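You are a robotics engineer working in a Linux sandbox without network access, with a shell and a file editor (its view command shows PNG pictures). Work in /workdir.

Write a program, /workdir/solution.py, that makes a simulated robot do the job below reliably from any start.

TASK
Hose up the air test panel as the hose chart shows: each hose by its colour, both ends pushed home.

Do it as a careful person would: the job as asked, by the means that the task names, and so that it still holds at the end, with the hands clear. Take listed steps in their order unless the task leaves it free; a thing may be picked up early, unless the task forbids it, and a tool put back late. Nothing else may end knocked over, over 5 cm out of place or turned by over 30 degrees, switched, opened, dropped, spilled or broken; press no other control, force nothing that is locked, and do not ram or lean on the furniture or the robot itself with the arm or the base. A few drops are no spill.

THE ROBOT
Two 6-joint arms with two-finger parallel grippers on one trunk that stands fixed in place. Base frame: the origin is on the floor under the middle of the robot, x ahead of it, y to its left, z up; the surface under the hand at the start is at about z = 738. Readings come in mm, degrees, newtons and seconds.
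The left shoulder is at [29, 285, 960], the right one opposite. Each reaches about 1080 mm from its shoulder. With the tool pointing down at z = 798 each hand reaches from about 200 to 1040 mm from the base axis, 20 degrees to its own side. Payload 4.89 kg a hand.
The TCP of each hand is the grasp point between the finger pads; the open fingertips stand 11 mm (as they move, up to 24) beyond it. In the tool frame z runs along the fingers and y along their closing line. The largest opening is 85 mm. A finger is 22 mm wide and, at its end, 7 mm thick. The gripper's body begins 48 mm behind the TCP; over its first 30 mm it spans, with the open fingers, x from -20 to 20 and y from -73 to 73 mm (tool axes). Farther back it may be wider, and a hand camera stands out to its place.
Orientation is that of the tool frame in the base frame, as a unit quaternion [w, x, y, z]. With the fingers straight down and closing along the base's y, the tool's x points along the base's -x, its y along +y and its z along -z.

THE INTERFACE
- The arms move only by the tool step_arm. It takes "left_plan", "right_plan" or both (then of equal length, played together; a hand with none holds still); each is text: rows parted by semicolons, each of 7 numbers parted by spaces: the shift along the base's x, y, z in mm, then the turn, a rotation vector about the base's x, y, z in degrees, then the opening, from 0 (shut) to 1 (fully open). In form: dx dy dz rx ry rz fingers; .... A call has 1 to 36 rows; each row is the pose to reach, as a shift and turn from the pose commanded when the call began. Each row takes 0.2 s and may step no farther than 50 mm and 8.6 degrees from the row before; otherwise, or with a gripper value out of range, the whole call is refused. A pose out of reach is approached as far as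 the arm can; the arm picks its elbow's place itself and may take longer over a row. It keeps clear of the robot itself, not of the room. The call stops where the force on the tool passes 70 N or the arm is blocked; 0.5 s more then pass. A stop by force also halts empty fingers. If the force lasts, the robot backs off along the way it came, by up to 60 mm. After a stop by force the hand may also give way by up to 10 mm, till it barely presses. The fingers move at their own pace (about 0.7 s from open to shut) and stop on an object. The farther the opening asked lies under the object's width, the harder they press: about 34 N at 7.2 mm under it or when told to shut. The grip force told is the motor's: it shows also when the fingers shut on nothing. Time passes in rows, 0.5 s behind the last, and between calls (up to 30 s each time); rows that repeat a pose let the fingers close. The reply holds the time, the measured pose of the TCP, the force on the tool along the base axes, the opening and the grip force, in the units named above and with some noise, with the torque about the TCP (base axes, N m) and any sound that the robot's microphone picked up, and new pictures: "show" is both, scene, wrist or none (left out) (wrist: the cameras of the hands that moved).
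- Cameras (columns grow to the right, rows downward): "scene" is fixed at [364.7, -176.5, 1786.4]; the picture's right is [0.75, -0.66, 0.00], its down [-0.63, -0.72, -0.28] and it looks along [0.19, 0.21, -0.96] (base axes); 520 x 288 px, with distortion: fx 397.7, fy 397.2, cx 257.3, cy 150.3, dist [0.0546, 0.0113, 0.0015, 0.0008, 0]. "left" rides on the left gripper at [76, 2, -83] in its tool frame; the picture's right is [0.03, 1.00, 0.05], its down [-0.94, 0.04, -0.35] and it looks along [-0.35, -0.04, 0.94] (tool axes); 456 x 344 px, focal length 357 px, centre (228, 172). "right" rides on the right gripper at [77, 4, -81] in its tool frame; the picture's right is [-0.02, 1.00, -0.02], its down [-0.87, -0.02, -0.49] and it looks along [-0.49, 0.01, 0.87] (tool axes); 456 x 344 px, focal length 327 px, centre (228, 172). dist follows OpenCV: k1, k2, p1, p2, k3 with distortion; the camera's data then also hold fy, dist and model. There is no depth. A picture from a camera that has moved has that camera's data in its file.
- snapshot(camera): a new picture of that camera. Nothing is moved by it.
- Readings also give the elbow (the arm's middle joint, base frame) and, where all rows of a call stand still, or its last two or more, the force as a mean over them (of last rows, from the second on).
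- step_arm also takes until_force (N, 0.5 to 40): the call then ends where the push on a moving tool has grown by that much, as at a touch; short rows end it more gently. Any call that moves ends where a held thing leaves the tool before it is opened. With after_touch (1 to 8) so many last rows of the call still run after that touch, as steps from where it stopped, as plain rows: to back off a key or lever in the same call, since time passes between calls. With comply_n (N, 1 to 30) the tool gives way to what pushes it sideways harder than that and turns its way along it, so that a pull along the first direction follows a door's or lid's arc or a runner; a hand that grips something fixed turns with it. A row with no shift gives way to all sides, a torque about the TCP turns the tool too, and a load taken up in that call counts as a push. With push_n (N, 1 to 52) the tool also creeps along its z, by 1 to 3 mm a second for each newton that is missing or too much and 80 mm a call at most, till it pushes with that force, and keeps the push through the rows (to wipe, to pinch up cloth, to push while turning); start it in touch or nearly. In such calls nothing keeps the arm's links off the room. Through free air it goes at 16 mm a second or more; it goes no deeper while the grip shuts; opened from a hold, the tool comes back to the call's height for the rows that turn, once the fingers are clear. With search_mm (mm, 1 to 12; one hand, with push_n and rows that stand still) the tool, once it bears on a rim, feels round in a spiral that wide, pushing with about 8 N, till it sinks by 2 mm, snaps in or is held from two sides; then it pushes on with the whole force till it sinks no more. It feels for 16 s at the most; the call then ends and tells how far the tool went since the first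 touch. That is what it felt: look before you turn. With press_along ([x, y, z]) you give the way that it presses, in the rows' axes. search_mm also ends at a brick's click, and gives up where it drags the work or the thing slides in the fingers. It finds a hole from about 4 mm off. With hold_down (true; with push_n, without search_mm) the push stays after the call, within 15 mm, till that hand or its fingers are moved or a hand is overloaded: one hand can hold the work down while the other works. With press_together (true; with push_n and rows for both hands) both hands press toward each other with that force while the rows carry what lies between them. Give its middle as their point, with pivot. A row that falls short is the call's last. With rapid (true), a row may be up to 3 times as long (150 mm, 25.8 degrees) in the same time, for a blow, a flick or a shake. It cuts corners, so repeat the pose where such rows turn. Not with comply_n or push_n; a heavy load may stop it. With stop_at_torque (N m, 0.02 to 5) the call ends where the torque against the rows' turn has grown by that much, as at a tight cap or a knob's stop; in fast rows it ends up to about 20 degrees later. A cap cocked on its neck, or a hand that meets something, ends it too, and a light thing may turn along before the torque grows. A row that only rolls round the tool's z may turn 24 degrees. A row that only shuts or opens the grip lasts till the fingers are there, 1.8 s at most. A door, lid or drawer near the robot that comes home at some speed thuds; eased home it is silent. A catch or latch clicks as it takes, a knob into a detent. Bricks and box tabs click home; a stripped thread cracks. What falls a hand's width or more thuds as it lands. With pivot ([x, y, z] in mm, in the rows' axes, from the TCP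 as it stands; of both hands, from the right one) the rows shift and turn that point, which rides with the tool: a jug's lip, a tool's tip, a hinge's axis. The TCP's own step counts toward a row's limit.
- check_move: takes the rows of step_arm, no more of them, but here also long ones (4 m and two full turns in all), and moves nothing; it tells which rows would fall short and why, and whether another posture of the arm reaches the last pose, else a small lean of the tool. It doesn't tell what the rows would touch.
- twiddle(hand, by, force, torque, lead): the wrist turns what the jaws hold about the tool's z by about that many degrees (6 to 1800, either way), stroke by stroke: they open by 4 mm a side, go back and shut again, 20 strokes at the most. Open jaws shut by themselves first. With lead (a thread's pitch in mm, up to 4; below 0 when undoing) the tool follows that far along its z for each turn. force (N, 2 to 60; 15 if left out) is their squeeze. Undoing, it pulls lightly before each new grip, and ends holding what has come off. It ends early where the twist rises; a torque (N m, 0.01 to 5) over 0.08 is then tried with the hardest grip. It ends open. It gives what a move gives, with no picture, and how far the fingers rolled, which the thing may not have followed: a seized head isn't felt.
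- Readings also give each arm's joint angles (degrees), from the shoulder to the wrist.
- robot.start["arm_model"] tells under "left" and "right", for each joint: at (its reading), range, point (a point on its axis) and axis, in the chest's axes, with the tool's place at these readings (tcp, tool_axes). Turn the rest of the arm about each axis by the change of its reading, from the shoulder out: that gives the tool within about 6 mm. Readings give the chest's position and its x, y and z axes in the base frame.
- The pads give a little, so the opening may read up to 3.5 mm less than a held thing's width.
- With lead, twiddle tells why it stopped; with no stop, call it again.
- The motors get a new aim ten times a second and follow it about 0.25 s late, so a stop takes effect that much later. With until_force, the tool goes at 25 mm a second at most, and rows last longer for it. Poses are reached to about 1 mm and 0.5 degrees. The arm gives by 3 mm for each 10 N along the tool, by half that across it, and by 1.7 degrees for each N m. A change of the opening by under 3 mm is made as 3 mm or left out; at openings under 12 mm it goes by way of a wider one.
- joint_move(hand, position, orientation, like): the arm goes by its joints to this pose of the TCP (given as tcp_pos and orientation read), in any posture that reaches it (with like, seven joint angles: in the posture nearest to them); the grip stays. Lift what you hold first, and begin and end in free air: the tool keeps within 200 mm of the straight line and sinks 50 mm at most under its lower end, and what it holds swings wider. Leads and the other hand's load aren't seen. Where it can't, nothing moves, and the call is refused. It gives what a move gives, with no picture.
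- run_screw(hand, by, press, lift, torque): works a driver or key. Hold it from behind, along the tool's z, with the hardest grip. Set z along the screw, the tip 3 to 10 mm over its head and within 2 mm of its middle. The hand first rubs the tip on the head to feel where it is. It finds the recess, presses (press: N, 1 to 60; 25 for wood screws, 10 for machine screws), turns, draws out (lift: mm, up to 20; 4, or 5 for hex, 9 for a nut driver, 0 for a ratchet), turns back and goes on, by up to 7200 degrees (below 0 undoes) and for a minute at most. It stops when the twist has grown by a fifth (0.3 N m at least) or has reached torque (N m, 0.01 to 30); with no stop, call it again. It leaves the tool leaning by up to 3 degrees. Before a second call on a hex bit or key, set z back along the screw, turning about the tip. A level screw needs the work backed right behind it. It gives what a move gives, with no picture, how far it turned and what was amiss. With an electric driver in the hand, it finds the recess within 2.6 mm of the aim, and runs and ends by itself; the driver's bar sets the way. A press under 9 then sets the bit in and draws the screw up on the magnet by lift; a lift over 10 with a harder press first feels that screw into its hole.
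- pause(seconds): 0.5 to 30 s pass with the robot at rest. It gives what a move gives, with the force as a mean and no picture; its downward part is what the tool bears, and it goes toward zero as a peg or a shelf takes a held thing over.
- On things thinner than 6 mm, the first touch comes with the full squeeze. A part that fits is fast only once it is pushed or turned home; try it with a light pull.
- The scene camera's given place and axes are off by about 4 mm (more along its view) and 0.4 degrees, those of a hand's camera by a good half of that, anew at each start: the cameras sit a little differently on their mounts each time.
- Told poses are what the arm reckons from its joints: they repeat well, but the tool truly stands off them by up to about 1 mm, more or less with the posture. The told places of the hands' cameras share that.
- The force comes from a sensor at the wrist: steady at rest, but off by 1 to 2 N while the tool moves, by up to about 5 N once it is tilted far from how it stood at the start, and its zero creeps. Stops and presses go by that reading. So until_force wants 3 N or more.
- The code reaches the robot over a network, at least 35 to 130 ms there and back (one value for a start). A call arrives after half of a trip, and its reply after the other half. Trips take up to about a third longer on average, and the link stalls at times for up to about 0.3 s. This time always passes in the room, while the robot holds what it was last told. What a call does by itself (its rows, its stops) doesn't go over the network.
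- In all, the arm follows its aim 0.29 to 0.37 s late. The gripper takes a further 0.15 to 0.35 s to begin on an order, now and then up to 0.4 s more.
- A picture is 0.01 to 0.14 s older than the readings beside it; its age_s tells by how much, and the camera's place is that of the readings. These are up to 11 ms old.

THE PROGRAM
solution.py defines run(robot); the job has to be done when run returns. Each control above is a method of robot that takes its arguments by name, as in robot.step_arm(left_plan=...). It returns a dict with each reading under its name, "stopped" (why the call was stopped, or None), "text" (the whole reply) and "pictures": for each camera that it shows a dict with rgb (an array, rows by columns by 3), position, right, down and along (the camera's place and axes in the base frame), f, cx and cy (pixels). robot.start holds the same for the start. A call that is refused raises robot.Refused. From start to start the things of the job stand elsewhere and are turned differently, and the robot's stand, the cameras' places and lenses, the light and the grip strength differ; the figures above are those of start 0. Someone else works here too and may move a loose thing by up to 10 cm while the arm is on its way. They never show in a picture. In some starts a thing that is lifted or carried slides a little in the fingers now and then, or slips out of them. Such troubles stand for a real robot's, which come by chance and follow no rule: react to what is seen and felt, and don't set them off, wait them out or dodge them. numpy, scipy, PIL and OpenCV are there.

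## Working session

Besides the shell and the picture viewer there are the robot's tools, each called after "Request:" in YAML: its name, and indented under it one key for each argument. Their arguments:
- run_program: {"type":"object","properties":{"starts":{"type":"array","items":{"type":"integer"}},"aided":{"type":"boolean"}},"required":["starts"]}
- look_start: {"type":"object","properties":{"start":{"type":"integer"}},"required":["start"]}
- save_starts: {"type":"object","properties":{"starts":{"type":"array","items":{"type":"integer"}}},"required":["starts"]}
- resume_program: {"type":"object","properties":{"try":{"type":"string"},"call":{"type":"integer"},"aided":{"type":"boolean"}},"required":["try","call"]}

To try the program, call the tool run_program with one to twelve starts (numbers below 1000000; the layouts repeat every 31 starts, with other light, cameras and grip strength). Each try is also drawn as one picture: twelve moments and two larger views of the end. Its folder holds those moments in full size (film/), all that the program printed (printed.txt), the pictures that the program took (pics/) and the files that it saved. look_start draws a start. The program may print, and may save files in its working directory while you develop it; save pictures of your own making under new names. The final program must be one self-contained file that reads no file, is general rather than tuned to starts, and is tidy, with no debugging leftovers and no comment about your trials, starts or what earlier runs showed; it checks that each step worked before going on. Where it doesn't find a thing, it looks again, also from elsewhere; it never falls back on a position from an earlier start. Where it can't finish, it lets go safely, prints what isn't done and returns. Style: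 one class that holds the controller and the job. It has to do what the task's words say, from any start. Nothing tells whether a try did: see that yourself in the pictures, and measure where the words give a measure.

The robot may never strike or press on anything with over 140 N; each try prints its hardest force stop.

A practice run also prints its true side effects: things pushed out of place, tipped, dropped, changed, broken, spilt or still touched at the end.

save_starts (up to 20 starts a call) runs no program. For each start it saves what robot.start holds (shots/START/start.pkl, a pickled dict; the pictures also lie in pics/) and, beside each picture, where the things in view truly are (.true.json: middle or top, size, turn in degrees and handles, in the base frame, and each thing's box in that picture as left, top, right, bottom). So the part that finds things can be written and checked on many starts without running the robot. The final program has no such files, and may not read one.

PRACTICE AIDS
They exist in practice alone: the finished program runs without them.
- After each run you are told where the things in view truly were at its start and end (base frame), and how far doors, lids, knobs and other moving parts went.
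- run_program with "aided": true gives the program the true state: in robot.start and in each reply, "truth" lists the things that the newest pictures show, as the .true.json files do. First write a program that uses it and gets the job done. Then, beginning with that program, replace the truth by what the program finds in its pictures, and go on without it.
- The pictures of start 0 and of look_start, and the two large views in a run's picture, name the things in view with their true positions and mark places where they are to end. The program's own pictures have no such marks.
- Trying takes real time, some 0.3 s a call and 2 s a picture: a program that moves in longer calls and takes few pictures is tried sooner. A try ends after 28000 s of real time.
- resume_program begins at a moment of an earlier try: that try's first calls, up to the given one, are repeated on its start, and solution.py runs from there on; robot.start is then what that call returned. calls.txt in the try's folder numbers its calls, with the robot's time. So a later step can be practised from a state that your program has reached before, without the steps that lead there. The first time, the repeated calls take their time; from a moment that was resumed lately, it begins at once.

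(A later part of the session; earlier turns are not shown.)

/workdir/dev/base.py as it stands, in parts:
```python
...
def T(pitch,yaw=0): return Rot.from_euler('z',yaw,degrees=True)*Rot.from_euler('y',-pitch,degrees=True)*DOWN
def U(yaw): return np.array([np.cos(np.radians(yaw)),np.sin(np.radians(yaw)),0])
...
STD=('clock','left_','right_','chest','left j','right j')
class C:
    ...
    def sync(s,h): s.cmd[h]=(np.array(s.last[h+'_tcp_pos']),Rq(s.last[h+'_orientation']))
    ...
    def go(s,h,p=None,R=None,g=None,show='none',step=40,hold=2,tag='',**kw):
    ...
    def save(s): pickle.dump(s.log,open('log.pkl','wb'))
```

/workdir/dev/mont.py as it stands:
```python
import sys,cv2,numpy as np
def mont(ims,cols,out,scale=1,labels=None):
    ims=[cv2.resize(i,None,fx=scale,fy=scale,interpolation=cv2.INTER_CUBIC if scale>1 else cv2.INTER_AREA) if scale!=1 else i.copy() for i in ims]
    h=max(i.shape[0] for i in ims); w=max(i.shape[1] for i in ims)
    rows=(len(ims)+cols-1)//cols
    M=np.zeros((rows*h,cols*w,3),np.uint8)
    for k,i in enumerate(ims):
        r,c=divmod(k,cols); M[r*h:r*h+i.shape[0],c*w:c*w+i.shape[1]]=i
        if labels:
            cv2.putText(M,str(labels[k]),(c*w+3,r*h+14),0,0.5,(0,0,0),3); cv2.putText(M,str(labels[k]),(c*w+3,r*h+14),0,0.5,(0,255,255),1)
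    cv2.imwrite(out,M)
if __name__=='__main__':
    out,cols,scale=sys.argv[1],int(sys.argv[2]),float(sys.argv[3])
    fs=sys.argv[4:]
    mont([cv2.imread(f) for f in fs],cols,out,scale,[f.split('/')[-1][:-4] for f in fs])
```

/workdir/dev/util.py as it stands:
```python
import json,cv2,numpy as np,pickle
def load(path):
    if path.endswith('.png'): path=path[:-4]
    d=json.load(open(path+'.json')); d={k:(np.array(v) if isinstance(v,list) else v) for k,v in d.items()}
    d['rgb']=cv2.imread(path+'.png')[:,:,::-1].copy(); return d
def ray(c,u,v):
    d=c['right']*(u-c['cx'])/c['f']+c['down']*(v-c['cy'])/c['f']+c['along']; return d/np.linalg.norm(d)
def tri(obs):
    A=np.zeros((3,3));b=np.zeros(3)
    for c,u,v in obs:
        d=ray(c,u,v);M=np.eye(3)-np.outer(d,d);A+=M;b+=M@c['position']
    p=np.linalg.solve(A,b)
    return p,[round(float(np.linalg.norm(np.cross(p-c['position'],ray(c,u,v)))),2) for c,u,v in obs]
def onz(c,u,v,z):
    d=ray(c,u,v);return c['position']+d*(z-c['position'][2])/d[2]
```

Request:
run_program:
  starts: [0,1,2,3,4,5,6,7,8,9,10,11]
  aided: true

```text
start 0: the program ran to its end; ended at 13 s after 6 calls; force stops 0; side effects: none; picture: runs/006_start0/film.png
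truly, at the start (base frame, mm): green air hose middle [573.0, 293.0, 743.0]; green hose plug middle [678.0, 315.0, 746.0], turned -111.0 degrees; green hose plug middle [647.0, 208.0, 746.0], turned -115.0 degrees; blue air hose middle [566.0, 141.0, 743.0]; blue hose plug middle [662.0, 175.0, 746.0], turned -88.0 degrees; blue hose plug middle [664.0, 115.0, 746.0], turned -88.0 degrees; black air hose middle [515.0, -68.0, 746.0]; black hose plug middle [590.0, 5.0, 746.0], turned -63.0 degrees; black hose plug middle [616.0, -61.0, 747.0], turned -68.0 degrees; yellow air hose middle [557.0, -82.0, 746.0]; yellow hose plug middle [627.0, -141.0, 747.0], turned -146.0 degrees; yellow hose plug middle [604.0, -173.0, 746.0], turned -146.0 degrees; red air hose middle [436.0, -177.0, 743.0]; red hose plug middle [534.0, -153.0, 746.0], turned -94.0 degrees; red hose plug middle [531.0, -213.0, 746.0], turned -93.0 degrees; black regulator bonnet middle [513.0, -420.0, 778.0], turned -145.0 degrees
truly, at the end (base frame, mm): green air hose middle [573.0, 293.0, 743.0]; green hose plug middle [678.0, 315.0, 746.0], turned -111.0 degrees; green hose plug middle [647.0, 208.0, 746.0], turned -115.0 degrees; blue air hose middle [566.0, 141.0, 743.0]; blue hose plug middle [662.0, 175.0, 746.0], turned -88.0 degrees; blue hose plug middle [664.0, 115.0, 746.0], turned -88.0 degrees; black air hose middle [515.0, -68.0, 746.0]; black hose plug middle [590.0, 5.0, 746.0], turned -63.0 degrees; black hose plug middle [616.0, -61.0, 747.0], turned -68.0 degrees; yellow air hose middle [557.0, -82.0, 746.0]; yellow hose plug middle [627.0, -141.0, 747.0], turned -146.0 degrees; yellow hose plug middle [604.0, -173.0, 746.0], turned -146.0 degrees; red air hose middle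 [436.0, -177.0, 743.0]; red hose plug middle [534.0, -153.0, 746.0], turned -94.0 degrees; red hose plug middle [531.0, -213.0, 746.0], turned -93.0 degrees; black regulator bonnet middle [513.0, -420.0, 778.0], turned -145.0 degrees

start 1: the program ran to its end; ended at 13 s after 6 calls; force stops 0; side effects: none; picture: runs/006_start1/film.png
truly, at the start (base frame, mm): green air hose middle [664.0, 209.0, 740.0]; green hose plug middle [682.0, 308.0, 740.0], turned -27.0 degrees; green hose plug middle [729.0, 287.0, 740.0], turned -23.0 degrees; blue air hose middle [689.0, 147.0, 736.0]; blue hose plug middle [786.0, 124.0, 740.0], turned -123.0 degrees; blue hose plug middle [759.0, 66.0, 740.0], turned -124.0 degrees; black air hose middle [661.0, -11.0, 736.0]; black hose plug middle [757.0, 24.0, 740.0], turned -87.0 degrees; black hose plug middle [760.0, -36.0, 740.0], turned -87.0 degrees; yellow air hose middle [569.0, -40.0, 739.0]; yellow hose plug middle [670.0, -20.0, 741.0], turned -95.0 degrees; yellow hose plug middle [663.0, -83.0, 740.0], turned -98.0 degrees; red air hose middle [639.0, -316.0, 736.0]; red hose plug middle [670.0, -225.0, 740.0], turned -36.0 degrees; red hose plug middle [698.0, -234.0, 740.0], turned -21.0 degrees
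truly, at the end (base frame, mm): green air hose middle [664.0, 209.0, 740.0]; green hose plug middle [682.0, 308.0, 740.0], turned -27.0 degrees; green hose plug middle [729.0, 287.0, 740.0], turned -23.0 degrees; blue air hose middle [689.0, 147.0, 736.0]; blue hose plug middle [786.0, 124.0, 740.0], turned -123.0 degrees; blue hose plug middle [759.0, 66.0, 740.0], turned -124.0 degrees; black air hose middle [661.0, -11.0, 736.0]; black hose plug middle [757.0, 24.0, 740.0], turned -87.0 degrees; yellow air hose middle [569.0, -40.0, 739.0]; yellow hose plug middle [670.0, -20.0, 741.0], turned -95.0 degrees; yellow hose plug middle [663.0, -83.0, 740.0], turned -98.0 degrees; red air hose middle [639.0, -316.0, 736.0]; red adjusting cap middle [626.0, -538.0, 742.0], turned -85.0 degrees; black regulator bonnet middle [661.0, -483.0, 769.0], turned -117.0 degrees

start 2: the program ran to its end; ended at 13 s after 6 calls; force stops 0; side effects: none; picture: runs/006_start2/film.png
truly, at the start (base frame, mm): green air hose middle [664.0, 187.0, 749.0]; green hose plug middle [743.0, 249.0, 752.0], turned -69.0 degrees; green hose plug middle [764.0, 193.0, 752.0], turned -69.0 degrees; blue air hose middle [662.0, 165.0, 755.0]; blue hose plug middle [770.0, 146.0, 752.0], turned -94.0 degrees; blue hose plug middle [718.0, 93.0, 752.0], turned -127.0 degrees; black air hose middle [734.0, 10.0, 752.0]; black hose plug middle [834.0, 7.0, 753.0], turned -110.0 degrees; black hose plug middle [813.0, -50.0, 752.0], turned -109.0 degrees; yellow air hose middle [645.0, -45.0, 749.0]; yellow hose plug middle [741.0, -16.0, 752.0], turned -91.0 degrees; yellow hose plug middle [740.0, -76.0, 752.0], turned -91.0 degrees; red air hose middle [753.0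, -186.0, 749.0]; red hose plug middle [851.0, -211.0, 752.0], turned -122.0 degrees; red hose plug middle [819.0, -262.0, 752.0], turned -122.0 degrees
truly, at the end (base frame, mm): green air hose middle [664.0, 187.0, 749.0]; green hose plug middle [743.0, 249.0, 752.0], turned -69.0 degrees; green hose plug middle [764.0, 193.0, 752.0], turned -69.0 degrees; blue air hose middle [662.0, 165.0, 755.0]; blue hose plug middle [770.0, 146.0, 752.0], turned -94.0 degrees; blue hose plug middle [718.0, 93.0, 752.0], turned -127.0 degrees; black air hose middle [734.0, 10.0, 752.0]; black hose plug middle [834.0, 7.0, 753.0], turned -110.0 degrees; black hose plug middle [813.0, -50.0, 752.0], turned -109.0 degrees; yellow air hose middle [645.0, -45.0, 749.0]; yellow hose plug middle [741.0, -16.0, 752.0], turned -91.0 degrees; yellow hose plug middle [740.0, -76.0, 752.0], turned -91.0 degrees; red air hose middle [753.0, -186.0, 749.0]; red hose plug middle [851.0, -211.0, 752.0], turned -122.0 degrees; red hose plug middle [819.0, -262.0, 752.0], turned -122.0 degrees

start 3: the program ran to its end; ended at 14 s after 6 calls; force stops 0; side effects: none; picture: runs/006_start3/film.png
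truly, at the start (base frame, mm): green air hose middle [636.0, 275.0, 744.0]; green hose plug middle [733.0, 275.0, 747.0], turned -105.0 degrees; green hose plug middle [733.0, 250.0, 747.0], turned -90.0 degrees; blue air hose middle [625.0, 59.0, 744.0]; blue hose plug middle [672.0, 161.0, 747.0], turned -41.0 degrees; blue hose plug middle [733.0, 74.0, 747.0], turned -63.0 degrees; black air hose middle [686.0, -23.0, 744.0]; black hose plug middle [777.0, 25.0, 747.0], turned -79.0 degrees; black hose plug middle [789.0, -34.0, 747.0], turned -79.0 degrees; yellow air hose middle [684.0, -148.0, 746.0]; yellow hose plug middle [764.0, -83.0, 747.0], turned -68.0 degrees; yellow hose plug middle [787.0, -138.0, 747.0], turned -67.0 degrees; red air hose middle [680.0, -204.0, 746.0]; red hose plug middle [782.0, -195.0, 748.0], turned -98.0 degrees; red hose plug middle [768.0, -257.0, 747.0], turned -104.0 degrees; black regulator bonnet middle [785.0, -395.0, 777.0], turned -50.0 degrees
truly, at the end (base frame, mm): green air hose middle [636.0, 275.0, 744.0]; green hose plug middle [733.0, 275.0, 747.0], turned -105.0 degrees; green hose plug middle [733.0, 250.0, 747.0], turned -90.0 degrees; blue air hose middle [625.0, 59.0, 744.0]; blue hose plug middle [672.0, 161.0, 747.0], turned -41.0 degrees; blue hose plug middle [733.0, 74.0, 747.0], turned -63.0 degrees; black air hose middle [686.0, -23.0, 744.0]; black hose plug middle [777.0, 25.0, 747.0], turned -79.0 degrees; black hose plug middle [789.0, -34.0, 747.0], turned -79.0 degrees; yellow air hose middle [684.0, -148.0, 746.0]; yellow hose plug middle [764.0, -83.0, 747.0], turned -68.0 degrees; yellow hose plug middle [787.0, -138.0, 747.0], turned -67.0 degrees; red air hose middle [680.0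, -204.0, 746.0]; red hose plug middle [782.0, -195.0, 748.0], turned -98.0 degrees; red hose plug middle [768.0, -257.0, 747.0], turned -104.0 degrees

start 4: the program ran to its end; ended at 14 s after 6 calls; force stops 0; side effects: none; picture: runs/006_start4/film.png
truly, at the start (base frame, mm): green air hose middle [502.0, 250.0, 734.0]; green hose plug middle [589.0, 309.0, 737.0], turned -74.0 degrees; green hose plug middle [602.0, 230.0, 737.0], turned -78.0 degrees; blue air hose middle [599.0, 118.0, 734.0]; blue hose plug middle [627.0, 219.0, 737.0], turned -32.0 degrees; blue hose plug middle [689.0, 168.0, 737.0], turned -41.0 degrees; black air hose middle [581.0, -32.0, 734.0]; black hose plug middle [671.0, 13.0, 737.0], turned -81.0 degrees; black hose plug middle [680.0, -46.0, 737.0], turned -81.0 degrees; yellow air hose middle [592.0, -159.0, 738.0]; yellow hose plug middle [668.0, -94.0, 737.0], turned -79.0 degrees; yellow hose plug middle [699.0, -178.0, 737.0], turned -85.0 degrees; red air hose middle [579.0, -216.0, 737.0]; red hose plug middle [684.0, -206.0, 738.0], turned -103.0 degrees; red hose plug middle [656.0, -289.0, 737.0], turned -115.0 degrees; hose chart middle [925.0, 35.0, 874.0], turned -85.0 degrees
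truly, at the end (base frame, mm): green air hose middle [502.0, 250.0, 734.0]; green hose plug middle [589.0, 309.0, 737.0], turned -74.0 degrees; green hose plug middle [602.0, 230.0, 737.0], turned -78.0 degrees; blue air hose middle [599.0, 118.0, 734.0]; blue hose plug middle [627.0, 219.0, 737.0], turned -32.0 degrees; blue hose plug middle [689.0, 168.0, 737.0], turned -41.0 degrees; black air hose middle [581.0, -32.0, 734.0]; black hose plug middle [671.0, 13.0, 737.0], turned -81.0 degrees; black hose plug middle [680.0, -46.0, 737.0], turned -81.0 degrees; yellow air hose middle [592.0, -159.0, 738.0]; yellow hose plug middle [668.0, -94.0, 737.0], turned -79.0 degrees; yellow hose plug middle [699.0, -178.0, 737.0], turned -85.0 degrees; red air hose middle [579.0, -216.0, 737.0]; red hose plug middle [684.0, -206.0, 738.0], turned -103.0 degrees; red hose plug middle [656.0, -289.0, 737.0], turned -115.0 degrees; red adjusting cap middle [590.0, -574.0, 740.0], turned -88.0 degrees

start 5: the program ran to its end; ended at 14 s after 6 calls; force stops 0; side effects: none; picture: runs/006_start5/film.png
truly, at the start (base frame, mm): green air hose middle [676.0, 188.0, 758.0]; green hose plug middle [720.0, 277.0, 752.0], turned 170.0 degrees; green hose plug middle [681.0, 286.0, 753.0], turned 160.0 degrees; blue air hose middle [599.0, 185.0, 755.0]; blue hose plug middle [698.0, 183.0, 753.0], turned -109.0 degrees; blue hose plug middle [687.0, 140.0, 752.0], turned -99.0 degrees; black air hose middle [625.0, 31.0, 748.0]; black hose plug middle [713.0, 82.0, 752.0], turned -77.0 degrees; black hose plug middle [726.0, 23.0, 752.0], turned -77.0 degrees; yellow air hose middle [559.0, -12.0, 748.0]; yellow hose plug middle [594.0,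 96.0, 752.0], turned -36.0 degrees; yellow hose plug middle [673.0, -2.0, 752.0], turned -68.0 degrees; red air hose middle [670.0, -283.0, 748.0]; red hose plug middle [699.0, -185.0, 752.0], turned -33.0 degrees; red hose plug middle [740.0, -213.0, 752.0], turned -27.0 degrees; black regulator bonnet middle [640.0, -397.0, 785.0], turned -49.0 degrees
truly, at the end (base frame, mm): green air hose middle [676.0, 188.0, 758.0]; green hose plug middle [720.0, 277.0, 752.0], turned 170.0 degrees; green hose plug middle [681.0, 286.0, 753.0], turned 160.0 degrees; blue air hose middle [599.0, 185.0, 755.0]; blue hose plug middle [698.0, 183.0, 753.0], turned -109.0 degrees; blue hose plug middle [687.0, 140.0, 752.0], turned -99.0 degrees; black air hose middle [625.0, 31.0, 748.0]; black hose plug middle [713.0, 82.0, 752.0], turned -77.0 degrees; black hose plug middle [726.0, 23.0, 752.0], turned -77.0 degrees; yellow air hose middle [559.0, -12.0, 748.0]; yellow hose plug middle [594.0, 96.0, 752.0], turned -36.0 degrees; yellow hose plug middle [673.0, -2.0, 752.0], turned -68.0 degrees; red air hose middle [670.0, -283.0, 748.0]; red hose plug middle [699.0, -185.0, 752.0], turned -33.0 degrees; red hose plug middle [740.0, -213.0, 752.0], turned -27.0 degrees; black regulator bonnet middle [640.0, -397.0, 785.0], turned -49.0 degrees

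start 6: the program ran to its end; ended at 14 s after 6 calls; force stops 0; side effects: none; picture: runs/006_start6/film.png
truly, at the start (base frame, mm): green air hose middle [547.0, 347.0, 755.0]; green hose plug middle [650.0, 357.0, 756.0], turned -103.0 degrees; green hose plug middle [629.0, 283.0, 756.0], turned -110.0 degrees; blue air hose middle [595.0, 267.0, 753.0]; blue hose plug middle [708.0, 254.0, 756.0], turned -117.0 degrees; blue hose plug middle [596.0, 152.0, 756.0], turned 165.0 degrees; black air hose middle [628.0, -12.0, 752.0]; black hose plug middle [649.0, 90.0, 755.0], turned -30.0 degrees; black hose plug middle [727.0, 33.0, 755.0], turned -56.0 degrees; yellow air hose middle [653.0, -66.0, 763.0]; yellow hose plug middle [747.0, -52.0, 756.0], turned -96.0 degrees; yellow hose plug middle [743.0, -73.0, 755.0], turned -76.0 degrees; red air hose middle [547.0, -91.0, 752.0]; red hose plug middle [641.0, -81.0, 755.0], turned -100.0 degrees; red hose plug middle [644.0, -102.0, 755.0], turned -82.0 degrees; black regulator bonnet middle [646.0, -319.0, 786.0], turned -62.0 degrees
truly, at the end (base frame, mm): green air hose middle [547.0, 347.0, 755.0]; green hose plug middle [650.0, 357.0, 756.0], turned -103.0 degrees; green hose plug middle [629.0, 283.0, 756.0], turned -110.0 degrees; blue air hose middle [595.0, 267.0, 753.0]; blue hose plug middle [708.0, 254.0, 756.0], turned -117.0 degrees; blue hose plug middle [596.0, 152.0, 756.0], turned 165.0 degrees; black air hose middle [628.0, -12.0, 752.0]; black hose plug middle [649.0, 90.0, 755.0], turned -30.0 degrees; black hose plug middle [727.0, 33.0, 755.0], turned -56.0 degrees; yellow air hose middle [653.0, -66.0, 763.0]; yellow hose plug middle [747.0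, -52.0, 756.0], turned -96.0 degrees; yellow hose plug middle [743.0, -73.0, 755.0], turned -76.0 degrees; red air hose middle [547.0, -91.0, 752.0]; red hose plug middle [641.0, -81.0, 755.0], turned -100.0 degrees; red hose plug middle [644.0, -102.0, 755.0], turned -82.0 degrees; red adjusting cap middle [607.0, -486.0, 758.0], turned -118.0 degrees

start 7: the program ran to its end; ended at 14 s after 6 calls; force stops 0; side effects: none; picture: runs/006_start7/film.png
truly, at the start (base frame, mm): green air hose middle [560.0, 215.0, 749.0]; green hose plug middle [610.0, 304.0, 752.0], turned -51.0 degrees; green hose plug middle [653.0, 252.0, 752.0], turned -44.0 degrees; blue air hose middle [496.0, 94.0, 749.0]; blue hose plug middle [591.0, 125.0, 752.0], turned -89.0 degrees; blue hose plug middle [591.0, 65.0, 752.0], turned -89.0 degrees; black air hose middle [613.0, -10.0, 749.0]; black hose plug middle [693.0, 50.0, 752.0], turned -71.0 degrees; black hose plug middle [713.0, -7.0, 752.0], turned -71.0 degrees; yellow air hose middle [611.0, -191.0, 749.0]; yellow hose plug middle [631.0, -90.0, 752.0], turned -28.0 degrees; yellow hose plug middle [701.0, -137.0, 752.0], turned -42.0 degrees; red air hose middle [585.0, -249.0, 752.0]; red hose plug middle [686.0, -197.0, 753.0], turned -82.0 degrees; red hose plug middle [667.0, -329.0, 752.0], turned -116.0 degrees; black regulator bonnet middle [724.0, -460.0, 785.0], turned -83.0 degrees
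truly, at the end (base frame, mm): green air hose middle [560.0, 215.0, 749.0]; green hose plug middle [610.0, 304.0, 752.0], turned -51.0 degrees; green hose plug middle [653.0, 252.0, 752.0], turned -44.0 degrees; blue air hose middle [496.0, 94.0, 749.0]; blue hose plug middle [591.0, 125.0, 752.0], turned -89.0 degrees; blue hose plug middle [591.0, 65.0, 752.0], turned -89.0 degrees; black air hose middle [613.0, -10.0, 749.0]; black hose plug middle [693.0, 50.0, 752.0], turned -71.0 degrees; black hose plug middle [713.0, -7.0, 752.0], turned -71.0 degrees; yellow air hose middle [611.0, -191.0, 749.0]; yellow hose plug middle [631.0, -90.0, 752.0], turned -28.0 degrees; yellow hose plug middle [701.0, -137.0, 752.0], turned -42.0 degrees; red air hose middle [585.0, -249.0, 752.0]; red hose plug middle [686.0, -197.0, 753.0], turned -82.0 degrees; red hose plug middle [667.0, -329.0, 752.0], turned -116.0 degrees; red adjusting cap middle [622.0, -563.0, 756.0], turned -83.0 degrees

start 8: the program ran to its end; ended at 14 s after 6 calls; force stops 0; side effects: none; picture: runs/006_start8/film.png
truly, at the start (base frame, mm): green air hose middle [581.0, 379.0, 752.0]; green hose plug middle [663.0, 317.0, 755.0], turned -151.0 degrees; green hose plug middle [613.0, 289.0, 755.0], turned -128.0 degrees; blue air hose middle [569.0, 127.0, 752.0]; blue hose plug middle [650.0, 190.0, 755.0], turned -71.0 degrees; blue hose plug middle [670.0, 128.0, 755.0], turned -71.0 degrees; black air hose middle [535.0, -16.0, 752.0]; black hose plug middle [600.0, 48.0, 755.0], turned -50.0 degrees; black hose plug middle [636.0, 10.0, 755.0], turned -46.0 degrees; yellow air hose middle [547.0, -69.0, 756.0]; yellow hose plug middle [657.0, -82.0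, 756.0], turned -101.0 degrees; yellow hose plug middle [589.0, -165.0, 755.0], turned -137.0 degrees; red air hose middle [586.0, -279.0, 752.0]; red hose plug middle [647.0, -196.0, 755.0], turned -56.0 degrees; red hose plug middle [684.0, -252.0, 755.0], turned -55.0 degrees; black regulator bonnet middle [605.0, -403.0, 785.0], turned -56.0 degrees
truly, at the end (base frame, mm): green air hose middle [581.0, 379.0, 752.0]; green hose plug middle [663.0, 317.0, 755.0], turned -151.0 degrees; green hose plug middle [613.0, 289.0, 755.0], turned -128.0 degrees; blue air hose middle [569.0, 127.0, 752.0]; blue hose plug middle [650.0, 190.0, 755.0], turned -71.0 degrees; blue hose plug middle [670.0, 128.0, 755.0], turned -71.0 degrees; black air hose middle [535.0, -16.0, 752.0]; black hose plug middle [600.0, 48.0, 755.0], turned -50.0 degrees; black hose plug middle [636.0, 10.0, 755.0], turned -46.0 degrees; yellow air hose middle [547.0, -69.0, 756.0]; yellow hose plug middle [657.0, -82.0, 756.0], turned -101.0 degrees; yellow hose plug middle [589.0, -165.0, 755.0], turned -137.0 degrees; red air hose middle [586.0, -279.0, 752.0]; red hose plug middle [647.0, -196.0, 755.0], turned -56.0 degrees; red hose plug middle [684.0, -252.0, 755.0], turned -55.0 degrees; red adjusting cap middle [515.0, -559.0, 758.0], turned -129.0 degrees

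start 9: the program ran to its end; ended at 14 s after 6 calls; force stops 0; side effects: none; picture: runs/006_start9/film.png
truly, at the start (base frame, mm): green air hose middle [626.0, 262.0, 738.0]; green hose plug middle [735.0, 242.0, 741.0], turned -91.0 degrees; green hose plug middle [649.0, 163.0, 741.0], turned -147.0 degrees; blue air hose middle [693.0, 50.0, 738.0]; blue hose plug middle [717.0, 146.0, 741.0], turned -31.0 degrees; blue hose plug middle [750.0, 128.0, 741.0], turned -14.0 degrees; black air hose middle [725.0, 30.0, 748.0]; black hose plug middle [800.0, 111.0, 742.0], turned -55.0 degrees; black hose plug middle [828.0, -5.0, 742.0], turned -91.0 degrees; yellow air hose middle [694.0, -210.0, 741.0]; yellow hose plug middle [718.0, -117.0, 741.0], turned -33.0 degrees; yellow hose plug middle [753.0, -130.0, 741.0], turned -21.0 degrees; red air hose middle [705.0, -234.0, 751.0]; red hose plug middle [788.0, -226.0, 742.0], turned 115.0 degrees; red hose plug middle [801.0, -249.0, 742.0], turned 66.0 degrees; black regulator bonnet middle [724.0, -429.0, 771.0], turned -50.0 degrees
truly, at the end (base frame, mm): green air hose middle [626.0, 262.0, 738.0]; green hose plug middle [735.0, 242.0, 741.0], turned -91.0 degrees; green hose plug middle [649.0, 163.0, 741.0], turned -147.0 degrees; blue air hose middle [693.0, 50.0, 738.0]; blue hose plug middle [717.0, 146.0, 741.0], turned -31.0 degrees; blue hose plug middle [750.0, 128.0, 741.0], turned -14.0 degrees; black air hose middle [725.0, 30.0, 748.0]; black hose plug middle [800.0, 111.0, 742.0], turned -55.0 degrees; black hose plug middle [828.0, -5.0, 742.0], turned -91.0 degrees; yellow air hose middle [694.0, -210.0, 741.0]; yellow hose plug middle [718.0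, -117.0, 741.0], turned -33.0 degrees; yellow hose plug middle [753.0, -130.0, 741.0], turned -21.0 degrees; red air hose middle [705.0, -234.0, 751.0]; red hose plug middle [788.0, -226.0, 742.0], turned 115.0 degrees; red hose plug middle [801.0, -249.0, 742.0], turned 66.0 degrees

start 10: the program ran to its end; ended at 13 s after 6 calls; force stops 0; side effects: none; picture: runs/006_start10/film.png
truly, at the start (base frame, mm): green air hose middle [566.0, 183.0, 737.0]; green hose plug middle [624.0, 268.0, 740.0], turned -52.0 degrees; green hose plug middle [663.0, 218.0, 740.0], turned -52.0 degrees; blue air hose middle [525.0, 153.0, 739.0]; blue hose plug middle [626.0, 141.0, 741.0], turned -114.0 degrees; blue hose plug middle [602.0, 84.0, 740.0], turned -115.0 degrees; black air hose middle [566.0, 46.0, 737.0]; black hose plug middle [668.0, 30.0, 740.0], turned -116.0 degrees; black hose plug middle [642.0, -24.0, 740.0], turned -116.0 degrees; yellow air hose middle [557.0, -75.0, 737.0]; yellow hose plug middle [656.0, -63.0, 740.0], turned -101.0 degrees; yellow hose plug middle [654.0, -101.0, 740.0], turned -89.0 degrees; red air hose middle [481.0, -244.0, 737.0]; red hose plug middle [579.0, -245.0, 740.0], turned -106.0 degrees; red hose plug middle [577.0, -268.0, 740.0], turned -90.0 degrees; black regulator bonnet middle [608.0, -458.0, 773.0], turned -145.0 degrees
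truly, at the end (base frame, mm): green air hose middle [566.0, 183.0, 737.0]; green hose plug middle [624.0, 268.0, 740.0], turned -52.0 degrees; green hose plug middle [663.0, 218.0, 740.0], turned -52.0 degrees; blue air hose middle [525.0, 153.0, 739.0]; blue hose plug middle [626.0, 141.0, 741.0], turned -114.0 degrees; blue hose plug middle [602.0, 84.0, 740.0], turned -115.0 degrees; black air hose middle [566.0, 46.0, 737.0]; black hose plug middle [668.0, 30.0, 740.0], turned -116.0 degrees; black hose plug middle [642.0, -24.0, 740.0], turned -116.0 degrees; yellow air hose middle [557.0, -75.0, 737.0]; yellow hose plug middle [656.0, -63.0, 740.0], turned -101.0 degrees; yellow hose plug middle [654.0, -101.0, 740.0], turned -89.0 degrees; red air hose middle [481.0, -244.0, 737.0]; red hose plug middle [579.0, -245.0, 740.0], turned -106.0 degrees; red hose plug middle [577.0, -268.0, 740.0], turned -90.0 degrees; red adjusting cap middle [545.0, -597.0, 743.0], turned -137.0 degrees

start 11: the program ran to its end; ended at 14 s after 6 calls; force stops 0; side effects: none; picture: runs/006_start11/film.png
truly, at the start (base frame, mm): green air hose middle [882.0, 313.0, 739.0]; green hose plug middle [878.0, 215.0, 741.0], turned 162.0 degrees; green hose plug middle [842.0, 227.0, 741.0], turned 173.0 degrees; blue air hose middle [762.0, 159.0, 739.0]; blue hose plug middle [859.0, 135.0, 741.0], turned -122.0 degrees; blue hose plug middle [828.0, 84.0, 741.0], turned -121.0 degrees; black air hose middle [666.0, 12.0, 739.0]; black hose plug middle [760.0, 52.0, 741.0], turned -84.0 degrees; black hose plug middle [763.0, -20.0, 741.0], turned -91.0 degrees; yellow air hose middle [697.0, -33.0, 741.0]; yellow hose plug middle [797.0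, -13.0, 741.0], turned -110.0 degrees; yellow hose plug middle [782.0, -89.0, 741.0], turned -95.0 degrees; red air hose middle [656.0, -238.0, 739.0]; red hose plug middle [739.0, -289.0, 741.0], turned -140.0 degrees; red hose plug middle [701.0, -328.0, 741.0], turned -137.0 degrees; black regulator bonnet middle [613.0, -379.0, 773.0], turned -108.0 degrees
truly, at the end (base frame, mm): green air hose middle [882.0, 313.0, 739.0]; green hose plug middle [878.0, 215.0, 741.0], turned 162.0 degrees; green hose plug middle [842.0, 227.0, 741.0], turned 173.0 degrees; blue air hose middle [762.0, 159.0, 739.0]; blue hose plug middle [859.0, 135.0, 741.0], turned -122.0 degrees; blue hose plug middle [828.0, 84.0, 741.0], turned -121.0 degrees; black air hose middle [666.0, 12.0, 739.0]; black hose plug middle [760.0, 52.0, 741.0], turned -84.0 degrees; black hose plug middle [763.0, -20.0, 741.0], turned -91.0 degrees; yellow air hose middle [697.0, -33.0, 741.0]; yellow hose plug middle [797.0, -13.0, 741.0], turned -110.0 degrees; yellow hose plug middle [782.0, -89.0, 741.0], turned -95.0 degrees; red air hose middle [656.0, -238.0, 739.0]; red hose plug middle [739.0, -289.0, 741.0], turned -140.0 degrees; red hose plug middle [701.0, -328.0, 741.0], turned -137.0 degrees; red adjusting cap middle [550.0, -528.0, 745.0], turned -68.0 degrees
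```

```bash
cd /workdir; ls runs/006_start0/pics/*.png; cd dev; cat > t1.py << 'EOF'
from util import *
from mont import mont
import glob
ims=[]
for i in range(12):
    c=load(sorted(glob.glob(f'../runs/006_start{i}/pics/*scene.png'))[-1])
    X,Y=np.meshgrid(np.arange(1100,150,-2.5),np.arange(650,-650,-2.5),indexing='ij')
    P=np.stack([X,Y,X*0+740],-1)-c['position']
    x=P@c['right']/(P@c['along']);y=P@c['down']/(P@c['along']);r2=x*x+y*y;k=c['dist'] if 'dist' in c else np.zeros(5)
    g=1+k[0]*r2+k[1]*r2*r2
    im=cv2.remap(c['rgb'][:,:,::-1],(x*g*c['f']+c['cx']).astype('f4'),(y*g*c['f']+c['cy']).astype('f4'),1)
    for x in range(200,1100,100): cv2.line(im,(0,int((1100-x)/2.5)),(520,int((1100-x)/2.5)),(255,255,255) if x!=500 else (0,0,255),1)
    cv2.line(im,(260,0),(260,400),(255,255,255),1)
    ims.append(im)
mont(ims,4,'a.png',0.9,list(range(12)))
EOF
python3 t1.py
```

```text
runs/006_start0/pics/000_left.png
runs/006_start0/pics/000_right.png
runs/006_start0/pics/000_scene.png
runs/006_start0/pics/001_left.png
runs/006_start0/pics/002_left.png
runs/006_start0/pics/005_right.png
runs/006_start0/pics/006_right.png
runs/006_start0/pics/007_scene.png
```

View /workdir/dev/a.png

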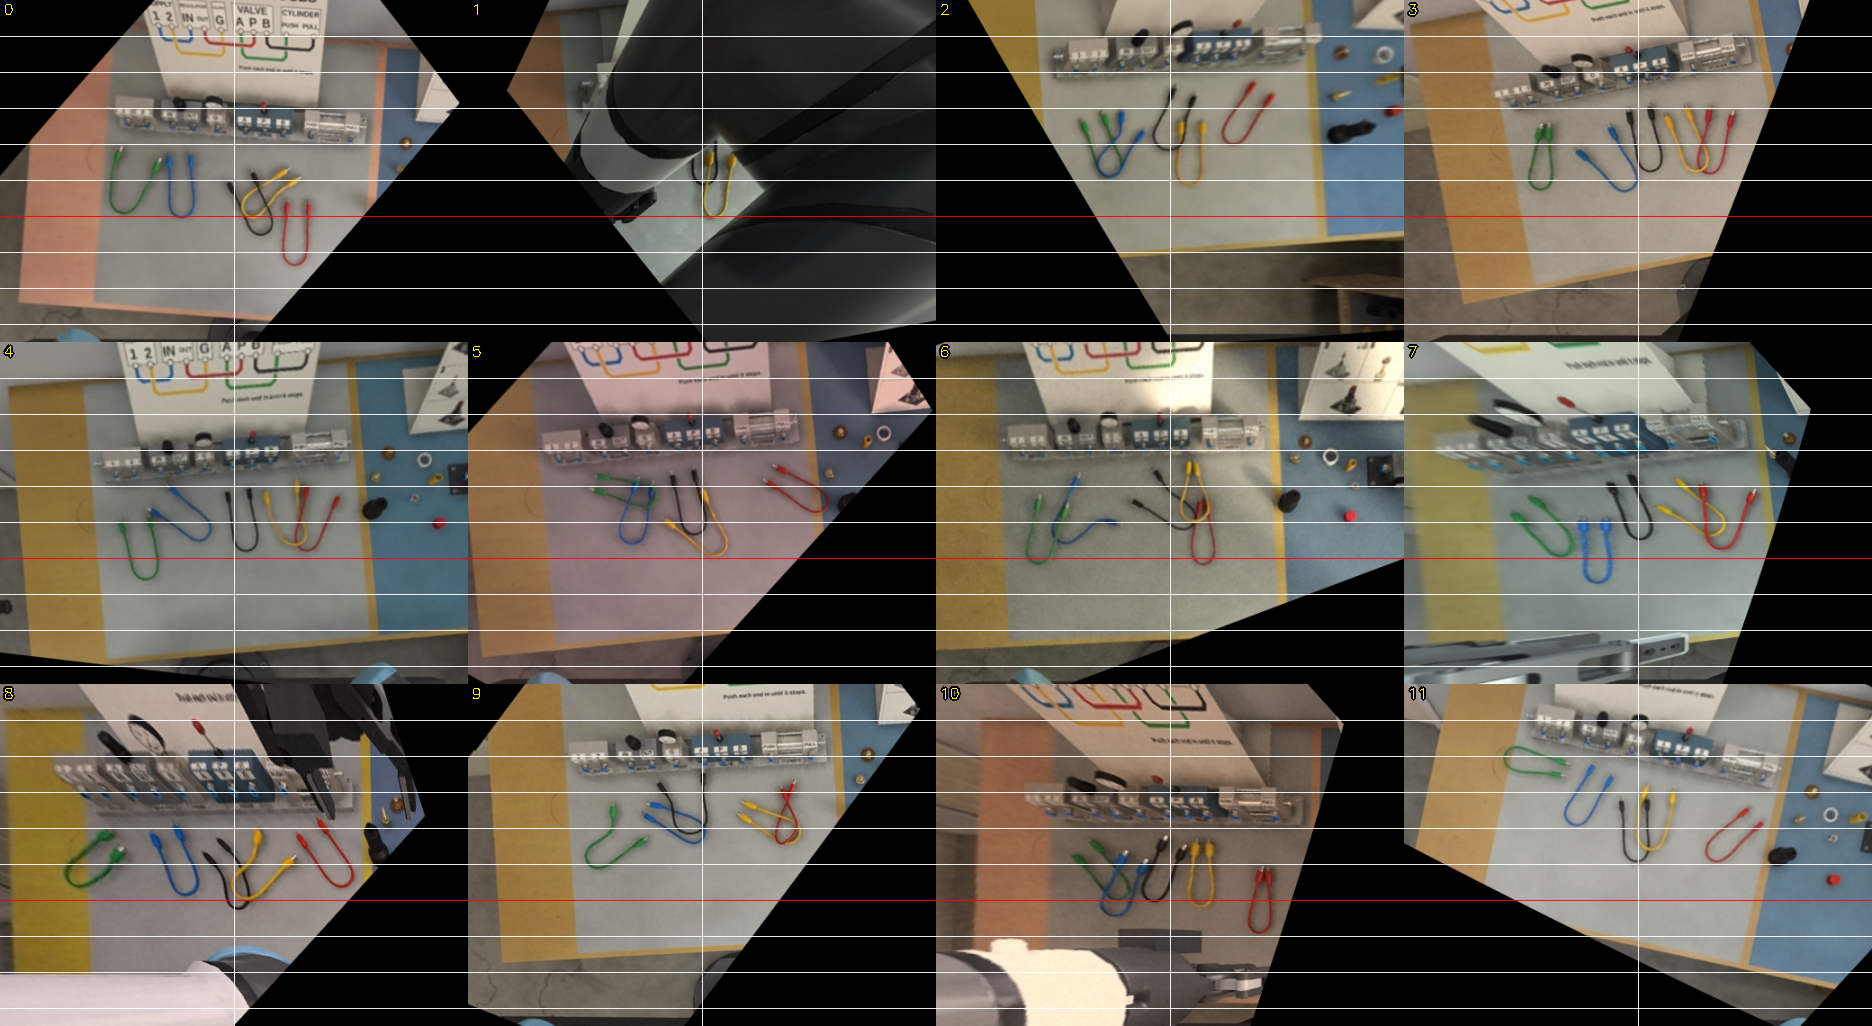

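```bash
cd /workdir && head -9 runs/005_start0/calls.txt; cat dev/base.py > solution.py; cat >> solution.py << 'EOF'
def run(robot):
    c=C(robot); h='left'
    rep=c.rep
    quiet=lambda h,o,tag='':(setattr(c,'last',o),c.log.append(o))
    c.rep=quiet
    a=U(-3.8); b=U(86.2); R=T(15,-3.8)
    home=np.array([716.5,153.8,803.0])
    tip=home+R.apply([0,0,20.5])+27*a-14*a
    tipt=R.inv().apply(R.apply([0,0,20.5])+27*a)
    for dy,dz,dp,srch in [(0,0,0,0),(1.5,0,0,0),(2.2,0,0,0),(-2.2,0,0,0),(0,2.2,0,0),(0,-2.2,0,0),(3,0,0,0),(0,0,0,4),(3,0,0,4),(0,-4,0,5),(3,3,0,6),(0,0,6,0),(0,0,-6,0)]:
        R2=T(15+dp,-3.8); t=tip+dy*b+dz*Z-R2.apply(tipt)
        c.go(h,t-12*a,R2,step=5)
        c.go(h,t-3*a,R2,step=5)
        p0=np.array(c.last[h+'_tcp_pos']); t0=c.last['clock']
        kw=dict(search_mm=srch) if srch else {}
        o=robot.step_arm(left_plan=';'.join(['0 0 0 0 0 0 0']*8),push_n=15 if not dp else 45,press_along=list(a),**kw)
        c.last=o; p=np.array(o[h+'_tcp_pos'])
        d=p-t+dy*b+dz*Z; d0=p0-t+dy*b+dz*Z
        print((dy,dz,dp,srch),'t %.1f'%(o['clock']-t0),'from',np.array([d0@a,d0@b,d0[2]]),'to',np.array([d@a,d@b,d[2]]),o[h+'_force'],o[h+'_mean force'],[l for l in o['text'].split('\n') if not l.startswith(STD)])
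        c.sync(h)
        o=c.go(h,c.cmd[h][0]-(22 if not dp else 32)*a,step=3); d=np.array(o[h+'_tcp_pos'])-c.cmd[h][0]
        print('   back',d,[l for l in o['text'].split('\n') if not l.startswith(STD)]); c.sync(h)
        if dp: robot.snapshot(camera='right')
    c.save()
EOF
```

```text
1 2.4 s step_arm
2 4.5 s step_arm
3 6.3 s step_arm
4 7.8 s step_arm
5 9.5 s step_arm
6 12.9 s step_arm
7 14.4 s step_arm
8 14.4 s snapshot
9 16.1 s step_arm
```

Request:
resume_program:
  try: "005_start0"
  call: 7

```text
start 0: the program ran to its end; ended at 201 s after 54 calls; force stops 0; side effects: none; picture: runs/007_start0/film.png
truly, at the start (base frame, mm): green air hose middle [573.0, 293.0, 743.0]; green hose plug middle [678.0, 315.0, 746.0], turned -111.0 degrees; green hose plug middle [647.0, 208.0, 746.0], turned -115.0 degrees; blue air hose middle [566.0, 141.0, 743.0]; blue hose plug middle [662.0, 175.0, 746.0], turned -88.0 degrees; blue hose plug middle [664.0, 115.0, 746.0], turned -88.0 degrees; black air hose middle [515.0, -68.0, 746.0]; black hose plug middle [590.0, 5.0, 746.0], turned -63.0 degrees; black hose plug middle [616.0, -61.0, 747.0], turned -68.0 degrees; yellow air hose middle [557.0, -82.0, 746.0]; yellow hose plug middle [627.0, -141.0, 747.0], turned -146.0 degrees; yellow hose plug middle [604.0, -173.0, 746.0], turned -146.0 degrees; red air hose middle [436.0, -177.0, 743.0]; red hose plug middle [534.0, -153.0, 746.0], turned -94.0 degrees; red hose plug middle [531.0, -213.0, 746.0], turned -93.0 degrees; black regulator bonnet middle [513.0, -420.0, 778.0], turned -145.0 degrees
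truly, at the end (base frame, mm): green air hose middle [573.0, 293.0, 743.0]; green hose plug middle [678.0, 315.0, 746.0], turned -111.0 degrees; green hose plug middle [647.0, 208.0, 746.0], turned -115.0 degrees; blue air hose middle [602.0, 171.0, 743.0]; blue hose plug middle [699.0, 186.0, 746.0], turned -98.0 degrees; blue hose plug middle [696.0, 149.0, 746.0], turned -86.0 degrees; black air hose middle [515.0, -68.0, 746.0]; black hose plug middle [590.0, 5.0, 746.0], turned -63.0 degrees; black hose plug middle [616.0, -61.0, 747.0], turned -68.0 degrees; yellow air hose middle [557.0, -82.0, 746.0]; yellow hose plug middle [627.0, -141.0, 747.0], turned -146.0 degrees; yellow hose plug middle [604.0, -173.0, 746.0], turned -146.0 degrees; red air hose middle [436.0, -177.0, 743.0]; red hose plug middle [534.0, -153.0, 746.0], turned -94.0 degrees; red hose plug middle [531.0, -213.0, 746.0], turned -93.0 degrees; hose chart middle [916.0, -36.0, 869.0], turned -94.0 degrees
(0, 0, 0, 0) t 3.2 from [-3.  -0.5 -0.2] to [16.4  0.2  0.3] [-16.7, 3.2, 2.9] [-6.15, 1.02, 1.22] []
   back [ 4.8 -0.4 -0.1] []
(1.5, 0, 0, 0) t 3.7 from [-2.3  1.2  0.3] to [16.4  1.2  0.2] [-19.3, 3.2, 3.4] [-6.34, 0.96, 1.48] []
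   back [ 5.5 -0.2 -0.3] []
(2.2, 0, 0, 0) t 3.5 from [-2.4  1.7  0.1] to [16.2  1.5  0.4] [-15.7, 2.3, 3.3] [-6.3, 0.92, 1.54] []
   back [ 4.8 -0.3 -0.3] []
(-2.2, 0, 0, 0) t 3.3 from [-3.3 -2.4 -0.3] to [16.3 -2.1  0. ] [-19.3, 3.4, 4.3] [-5.87, 1.06, 1.39] []
   back [ 6.2 -0.6 -0.2] []
(0, 2.2, 0, 0) t 3.5 from [-3.1  0.2  2.3] to [16.3  0.4  2.2] [-19.7, 2.6, 3.8] [-7.08, 1.08, 1.61] []
   back [ 5.8 -0.1  0.1] []
(0, -2.2, 0, 0) t 3.1 from [-3.4 -0.2 -2.1] to [16.1 -0.5 -1.6] [-20.2, 3.0, 3.7] [-6.2, 1.01, 1.36] []
   back [ 6.6 -0.2 -0.5] []
(3, 0, 0, 0) t 3.1 from [-3.3  3.   0.3] to [16.3  3.   0.3] [-15.8, 2.0, 2.2] [-6.42, 0.88, 1.39] []
   back [ 5.1  0.  -0.2] []
(0, 0, 0, 4) t 20.2 from [-2.9 -0.7 -0.1] to [16.  -2.3 -0.2] [-7.8, 5.1, 1.7] [-6.78, 4.42, 1.74] ['the left tool went since the first touch: [-0.3, -2.0, -0.3]']
   back [ 1.6 -0.6  0.3] []
(3, 0, 0, 4) t 20.0 from [-2.8  2.  -1.1] to [16.2  3.   3.2] [-7.6, 4.0, -3.9] [-6.81, 2.96, -2.19] ['the left tool went since the first touch: [0.1, 0.4, 3.8]']
   back [ 1.8 -1.3  3.1] []
(0, -4, 0, 5) t 20.0 from [-2.7  0.1 -4. ] to [16.  -3.9 -3.1] [-6.7, 1.8, 1.2] [-6.48, 3.9, 2.64] ['the left tool went since the first touch: [-0.3, -3.8, 0.7]']
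   back [ 2.1 -0.8 -0.9] []
(3, 3, 0, 6) t 20.2 from [-3.2  3.   3.3] to [16.1  4.1  2.4] [-7.9, -2.0, 5.2] [-7.07, -1.58, 3.31] ['the left tool went since the first touch: [0.0, 1.3, -0.9]']
   back [ 1.4  1.1 -1.7] []
(0, 0, 6, 0) t 3.2 from [-2.6 -0.   0.1] to [16.6  0.3  0.9] [-43.4, 7.5, 9.7] [-20.09, 3.18, 4.29] []
   back [13.2 -1.3 -0.8] []
(0, 0, -6, 0) t 3.3 from [-2.9 -0.1 -0.5] to [17.   0.   0.6] [-42.6, 6.8, 9.6] [-17.9, 2.91, 4.47] []
   back [13.5 -0.9 -0.3] []
```

```bash
cd /workdir; head -16 runs/007*/printed.txt | cut -c1-420
```

```text
(0, 0, 0, 0) t 3.2 from [-3.  -0.5 -0.2] to [16.4  0.2  0.3] [-16.7, 3.2, 2.9] [-6.15, 1.02, 1.22] []
   back [ 4.8 -0.4 -0.1] []
(1.5, 0, 0, 0) t 3.7 from [-2.3  1.2  0.3] to [16.4  1.2  0.2] [-19.3, 3.2, 3.4] [-6.34, 0.96, 1.48] []
   back [ 5.5 -0.2 -0.3] []
(2.2, 0, 0, 0) t 3.5 from [-2.4  1.7  0.1] to [16.2  1.5  0.4] [-15.7, 2.3, 3.3] [-6.3, 0.92, 1.54] []
   back [ 4.8 -0.3 -0.3] []
(-2.2, 0, 0, 0) t 3.3 from [-3.3 -2.4 -0.3] to [16.3 -2.1  0. ] [-19.3, 3.4, 4.3] [-5.87, 1.06, 1.39] []
   back [ 6.2 -0.6 -0.2] []
(0, 2.2, 0, 0) t 3.5 from [-3.1  0.2  2.3] to [16.3  0.4  2.2] [-19.7, 2.6, 3.8] [-7.08, 1.08, 1.61] []
   back [ 5.8 -0.1  0.1] []
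(0, -2.2, 0, 0) t 3.1 from [-3.4 -0.2 -2.1] to [16.1 -0.5 -1.6] [-20.2, 3.0, 3.7] [-6.2, 1.01, 1.36] []
   back [ 6.6 -0.2 -0.5] []
(3, 0, 0, 0) t 3.1 from [-3.3  3.   0.3] to [16.3  3.   0.3] [-15.8, 2.0, 2.2] [-6.42, 0.88, 1.39] []
   back [ 5.1  0.  -0.2] []
(0, 0, 0, 4) t 20.2 from [-2.9 -0.7 -0.1] to [16.  -2.3 -0.2] [-7.8, 5.1, 1.7] [-6.78, 4.42, 1.74] ['the left tool went since the first touch: [-0.3, -2.0, -0.3]']
   back [ 1.6 -0.6  0.3] []
```

```bash
cd /workdir && sed -i "s/    rep=c.rep/    c.g[h]=0/" solution.py
```

```text
(no output)
```

Request:
resume_program:
  try: "005_start0"
  call: 7

```text
start 0: the program ran to its end; ended at 146 s after 54 calls; force stops 0; side effects: wh blue hose b is still touched; picture: runs/008_start0/film.png
truly, at the start (base frame, mm): green air hose middle [573.0, 293.0, 743.0]; green hose plug middle [678.0, 315.0, 746.0], turned -111.0 degrees; green hose plug middle [647.0, 208.0, 746.0], turned -115.0 degrees; blue air hose middle [566.0, 141.0, 743.0]; blue hose plug middle [662.0, 175.0, 746.0], turned -88.0 degrees; blue hose plug middle [664.0, 115.0, 746.0], turned -88.0 degrees; black air hose middle [515.0, -68.0, 746.0]; black hose plug middle [590.0, 5.0, 746.0], turned -63.0 degrees; black hose plug middle [616.0, -61.0, 747.0], turned -68.0 degrees; yellow air hose middle [557.0, -82.0, 746.0]; yellow hose plug middle [627.0, -141.0, 747.0], turned -146.0 degrees; yellow hose plug middle [604.0, -173.0, 746.0], turned -146.0 degrees; red air hose middle [436.0, -177.0, 743.0]; red hose plug middle [534.0, -153.0, 746.0], turned -94.0 degrees; red hose plug middle [531.0, -213.0, 746.0], turned -93.0 degrees; black regulator bonnet middle [513.0, -420.0, 778.0], turned -145.0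 degrees
truly, at the end (base frame, mm): green air hose middle [573.0, 293.0, 743.0]; green hose plug middle [678.0, 314.0, 746.0], turned -111.0 degrees; green hose plug middle [646.0, 208.0, 746.0], turned -115.0 degrees; blue air hose middle [603.0, 193.0, 777.0]; blue hose plug middle [701.0, 215.0, 748.0], turned -91.0 degrees; blue hose plug middle [696.0, 155.0, 785.0], turned -94.0 degrees; black air hose middle [515.0, -68.0, 746.0]; black hose plug middle [590.0, 5.0, 746.0], turned -63.0 degrees; black hose plug middle [616.0, -61.0, 747.0], turned -68.0 degrees; yellow air hose middle [557.0, -82.0, 746.0]; yellow hose plug middle [627.0, -141.0, 747.0], turned -146.0 degrees; yellow hose plug middle [604.0, -173.0, 746.0], turned -146.0 degrees; red air hose middle [436.0, -177.0, 743.0]; red hose plug middle [534.0, -153.0, 746.0], turned -94.0 degrees; red hose plug middle [531.0, -213.0, 746.0], turned -93.0 degrees; hose chart middle [916.0, -36.0, 869.0], turned -94.0 degrees
(0, 0, 0, 0) t 2.2 from [-3.7  0.  -0.2] to [4.2 0.  0.2] [-8.5, 1.1, 3.9] [-9.92, 1.26, 2.95] []
   back [ 2.3 -0.5  0.1] []
(1.5, 0, 0, 0) t 2.2 from [-3.2  1.7  0.1] to [4.4 0.1 0.4] [-14.4, -1.0, 4.0] [-9.69, -1.17, 2.83] []
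   back [ 5.2  0.7 -0.5] []
(2.2, 0, 0, 0) t 2.2 from [-3.9  2.1 -0.1] to [4.6 0.7 0.3] [-12.3, -3.2, 2.4] [-9.4, -2.5, 2.18] []
   back [ 4.2  1.8 -0.6] []
(-2.2, 0, 0, 0) t 2.2 from [-4.3 -2.6 -0.2] to [ 0.3 -2.8 -0.4] [-13.1, 0.8, 3.0] [-12.31, 1.3, 2.74] []
   back [4.3 0.1 0.8] []
(0, 2.2, 0, 0) t 2.3 from [-2.5  0.3  2.4] to [ 5.  -0.3  0.4] [-12.3, 2.0, 1.1] [-9.05, 1.5, 0.65] []
   back [ 4.3 -0.3  1.8] []
(0, -2.2, 0, 0) t 2.2 from [-3.4  0.4 -1.8] to [ 0.2 -0.  -3. ] [-13.3, 1.4, 2.9] [-13.07, 2.07, 2.64] []
   back [4.2 0.1 0.6] []
(3, 0, 0, 0) t 2.3 from [-3.1  2.3  0.4] to [0.4 2.7 0.5] [-16.2, 2.2, 2.8] [-13.59, 1.67, 2.37] []
   back [ 3.9  0.  -0.7] []
(0, 0, 0, 4) t 11.4 from [-2.9 -0.4  0.6] to [ 9.3 -0.4  3.2] [-0.6, 0.6, -0.1] [-7.58, 1.11, 0.67] ['the left tool went since the first touch: [6.2, -0.8, 2.8]', 'stopped in row 8 (left hand): it sank and bears again, or is held from two sides; the commanded pose is now the measured one']
   back [ 0.6 -0.4 -0.3] []
(3, 0, 0, 4) t 8.8 from [-3.1  3.5 -0.4] to [ 9.3 -0.1  3.7] [-0.8, 0.6, -0.3] [-8.45, 0.98, 1.1] ['the left tool went since the first touch: [8.5, -4.2, 3.6]', 'stopped in row 8 (left hand): it sank and bears again, or is held from two sides; the commanded pose is now the measured one']
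   back [-0.4  0.4 -0.3] []
(0, -4, 0, 5) t 9.0 from [-2.9 -0.5 -4. ] to [10.  -0.5  2.7] [-1.0, 0.3, 0.3] [-8.73, 1.01, 1.45] ['the left tool went since the first touch: [9.7, -1.1, 6.8]', 'stopped in row 8 (left hand): it sank and bears again, or is held from two sides; the commanded pose is now the measured one']
   back [ 0.3 -0.1 -0.2] []
(3, 3, 0, 6) t 9.1 from [-3.1  3.   2.8] to [9.7 0.2 3.1] [-1.0, 0.5, -0.6] [-8.34, 0.92, 1.13] ['the left tool went since the first touch: [9.3, -3.2, -0.2]', 'stopped in row 8 (left hand): it sank and bears again, or is held from two sides; the commanded pose is now the measured one']
   back [ 0.7 -0.1 -0.5] []
(0, 0, 6, 0) t 2.2 from [-3.2  0.4  0.3] to [ 8.9 -0.1  1.2] [-42.6, 7.9, 9.1] [-26.78, 4.27, 5.96] []
   back [30.7 -1.7 -0.4] []
(0, 0, -6, 0) t 2.3 from [-19.8   0.   -0.5] to [ 2.6 -0.1  0.7] [-43.1, 6.4, 10.9] [-20.01, 3.35, 5.09] []
   back [14.  -1.  -1.1] []
```

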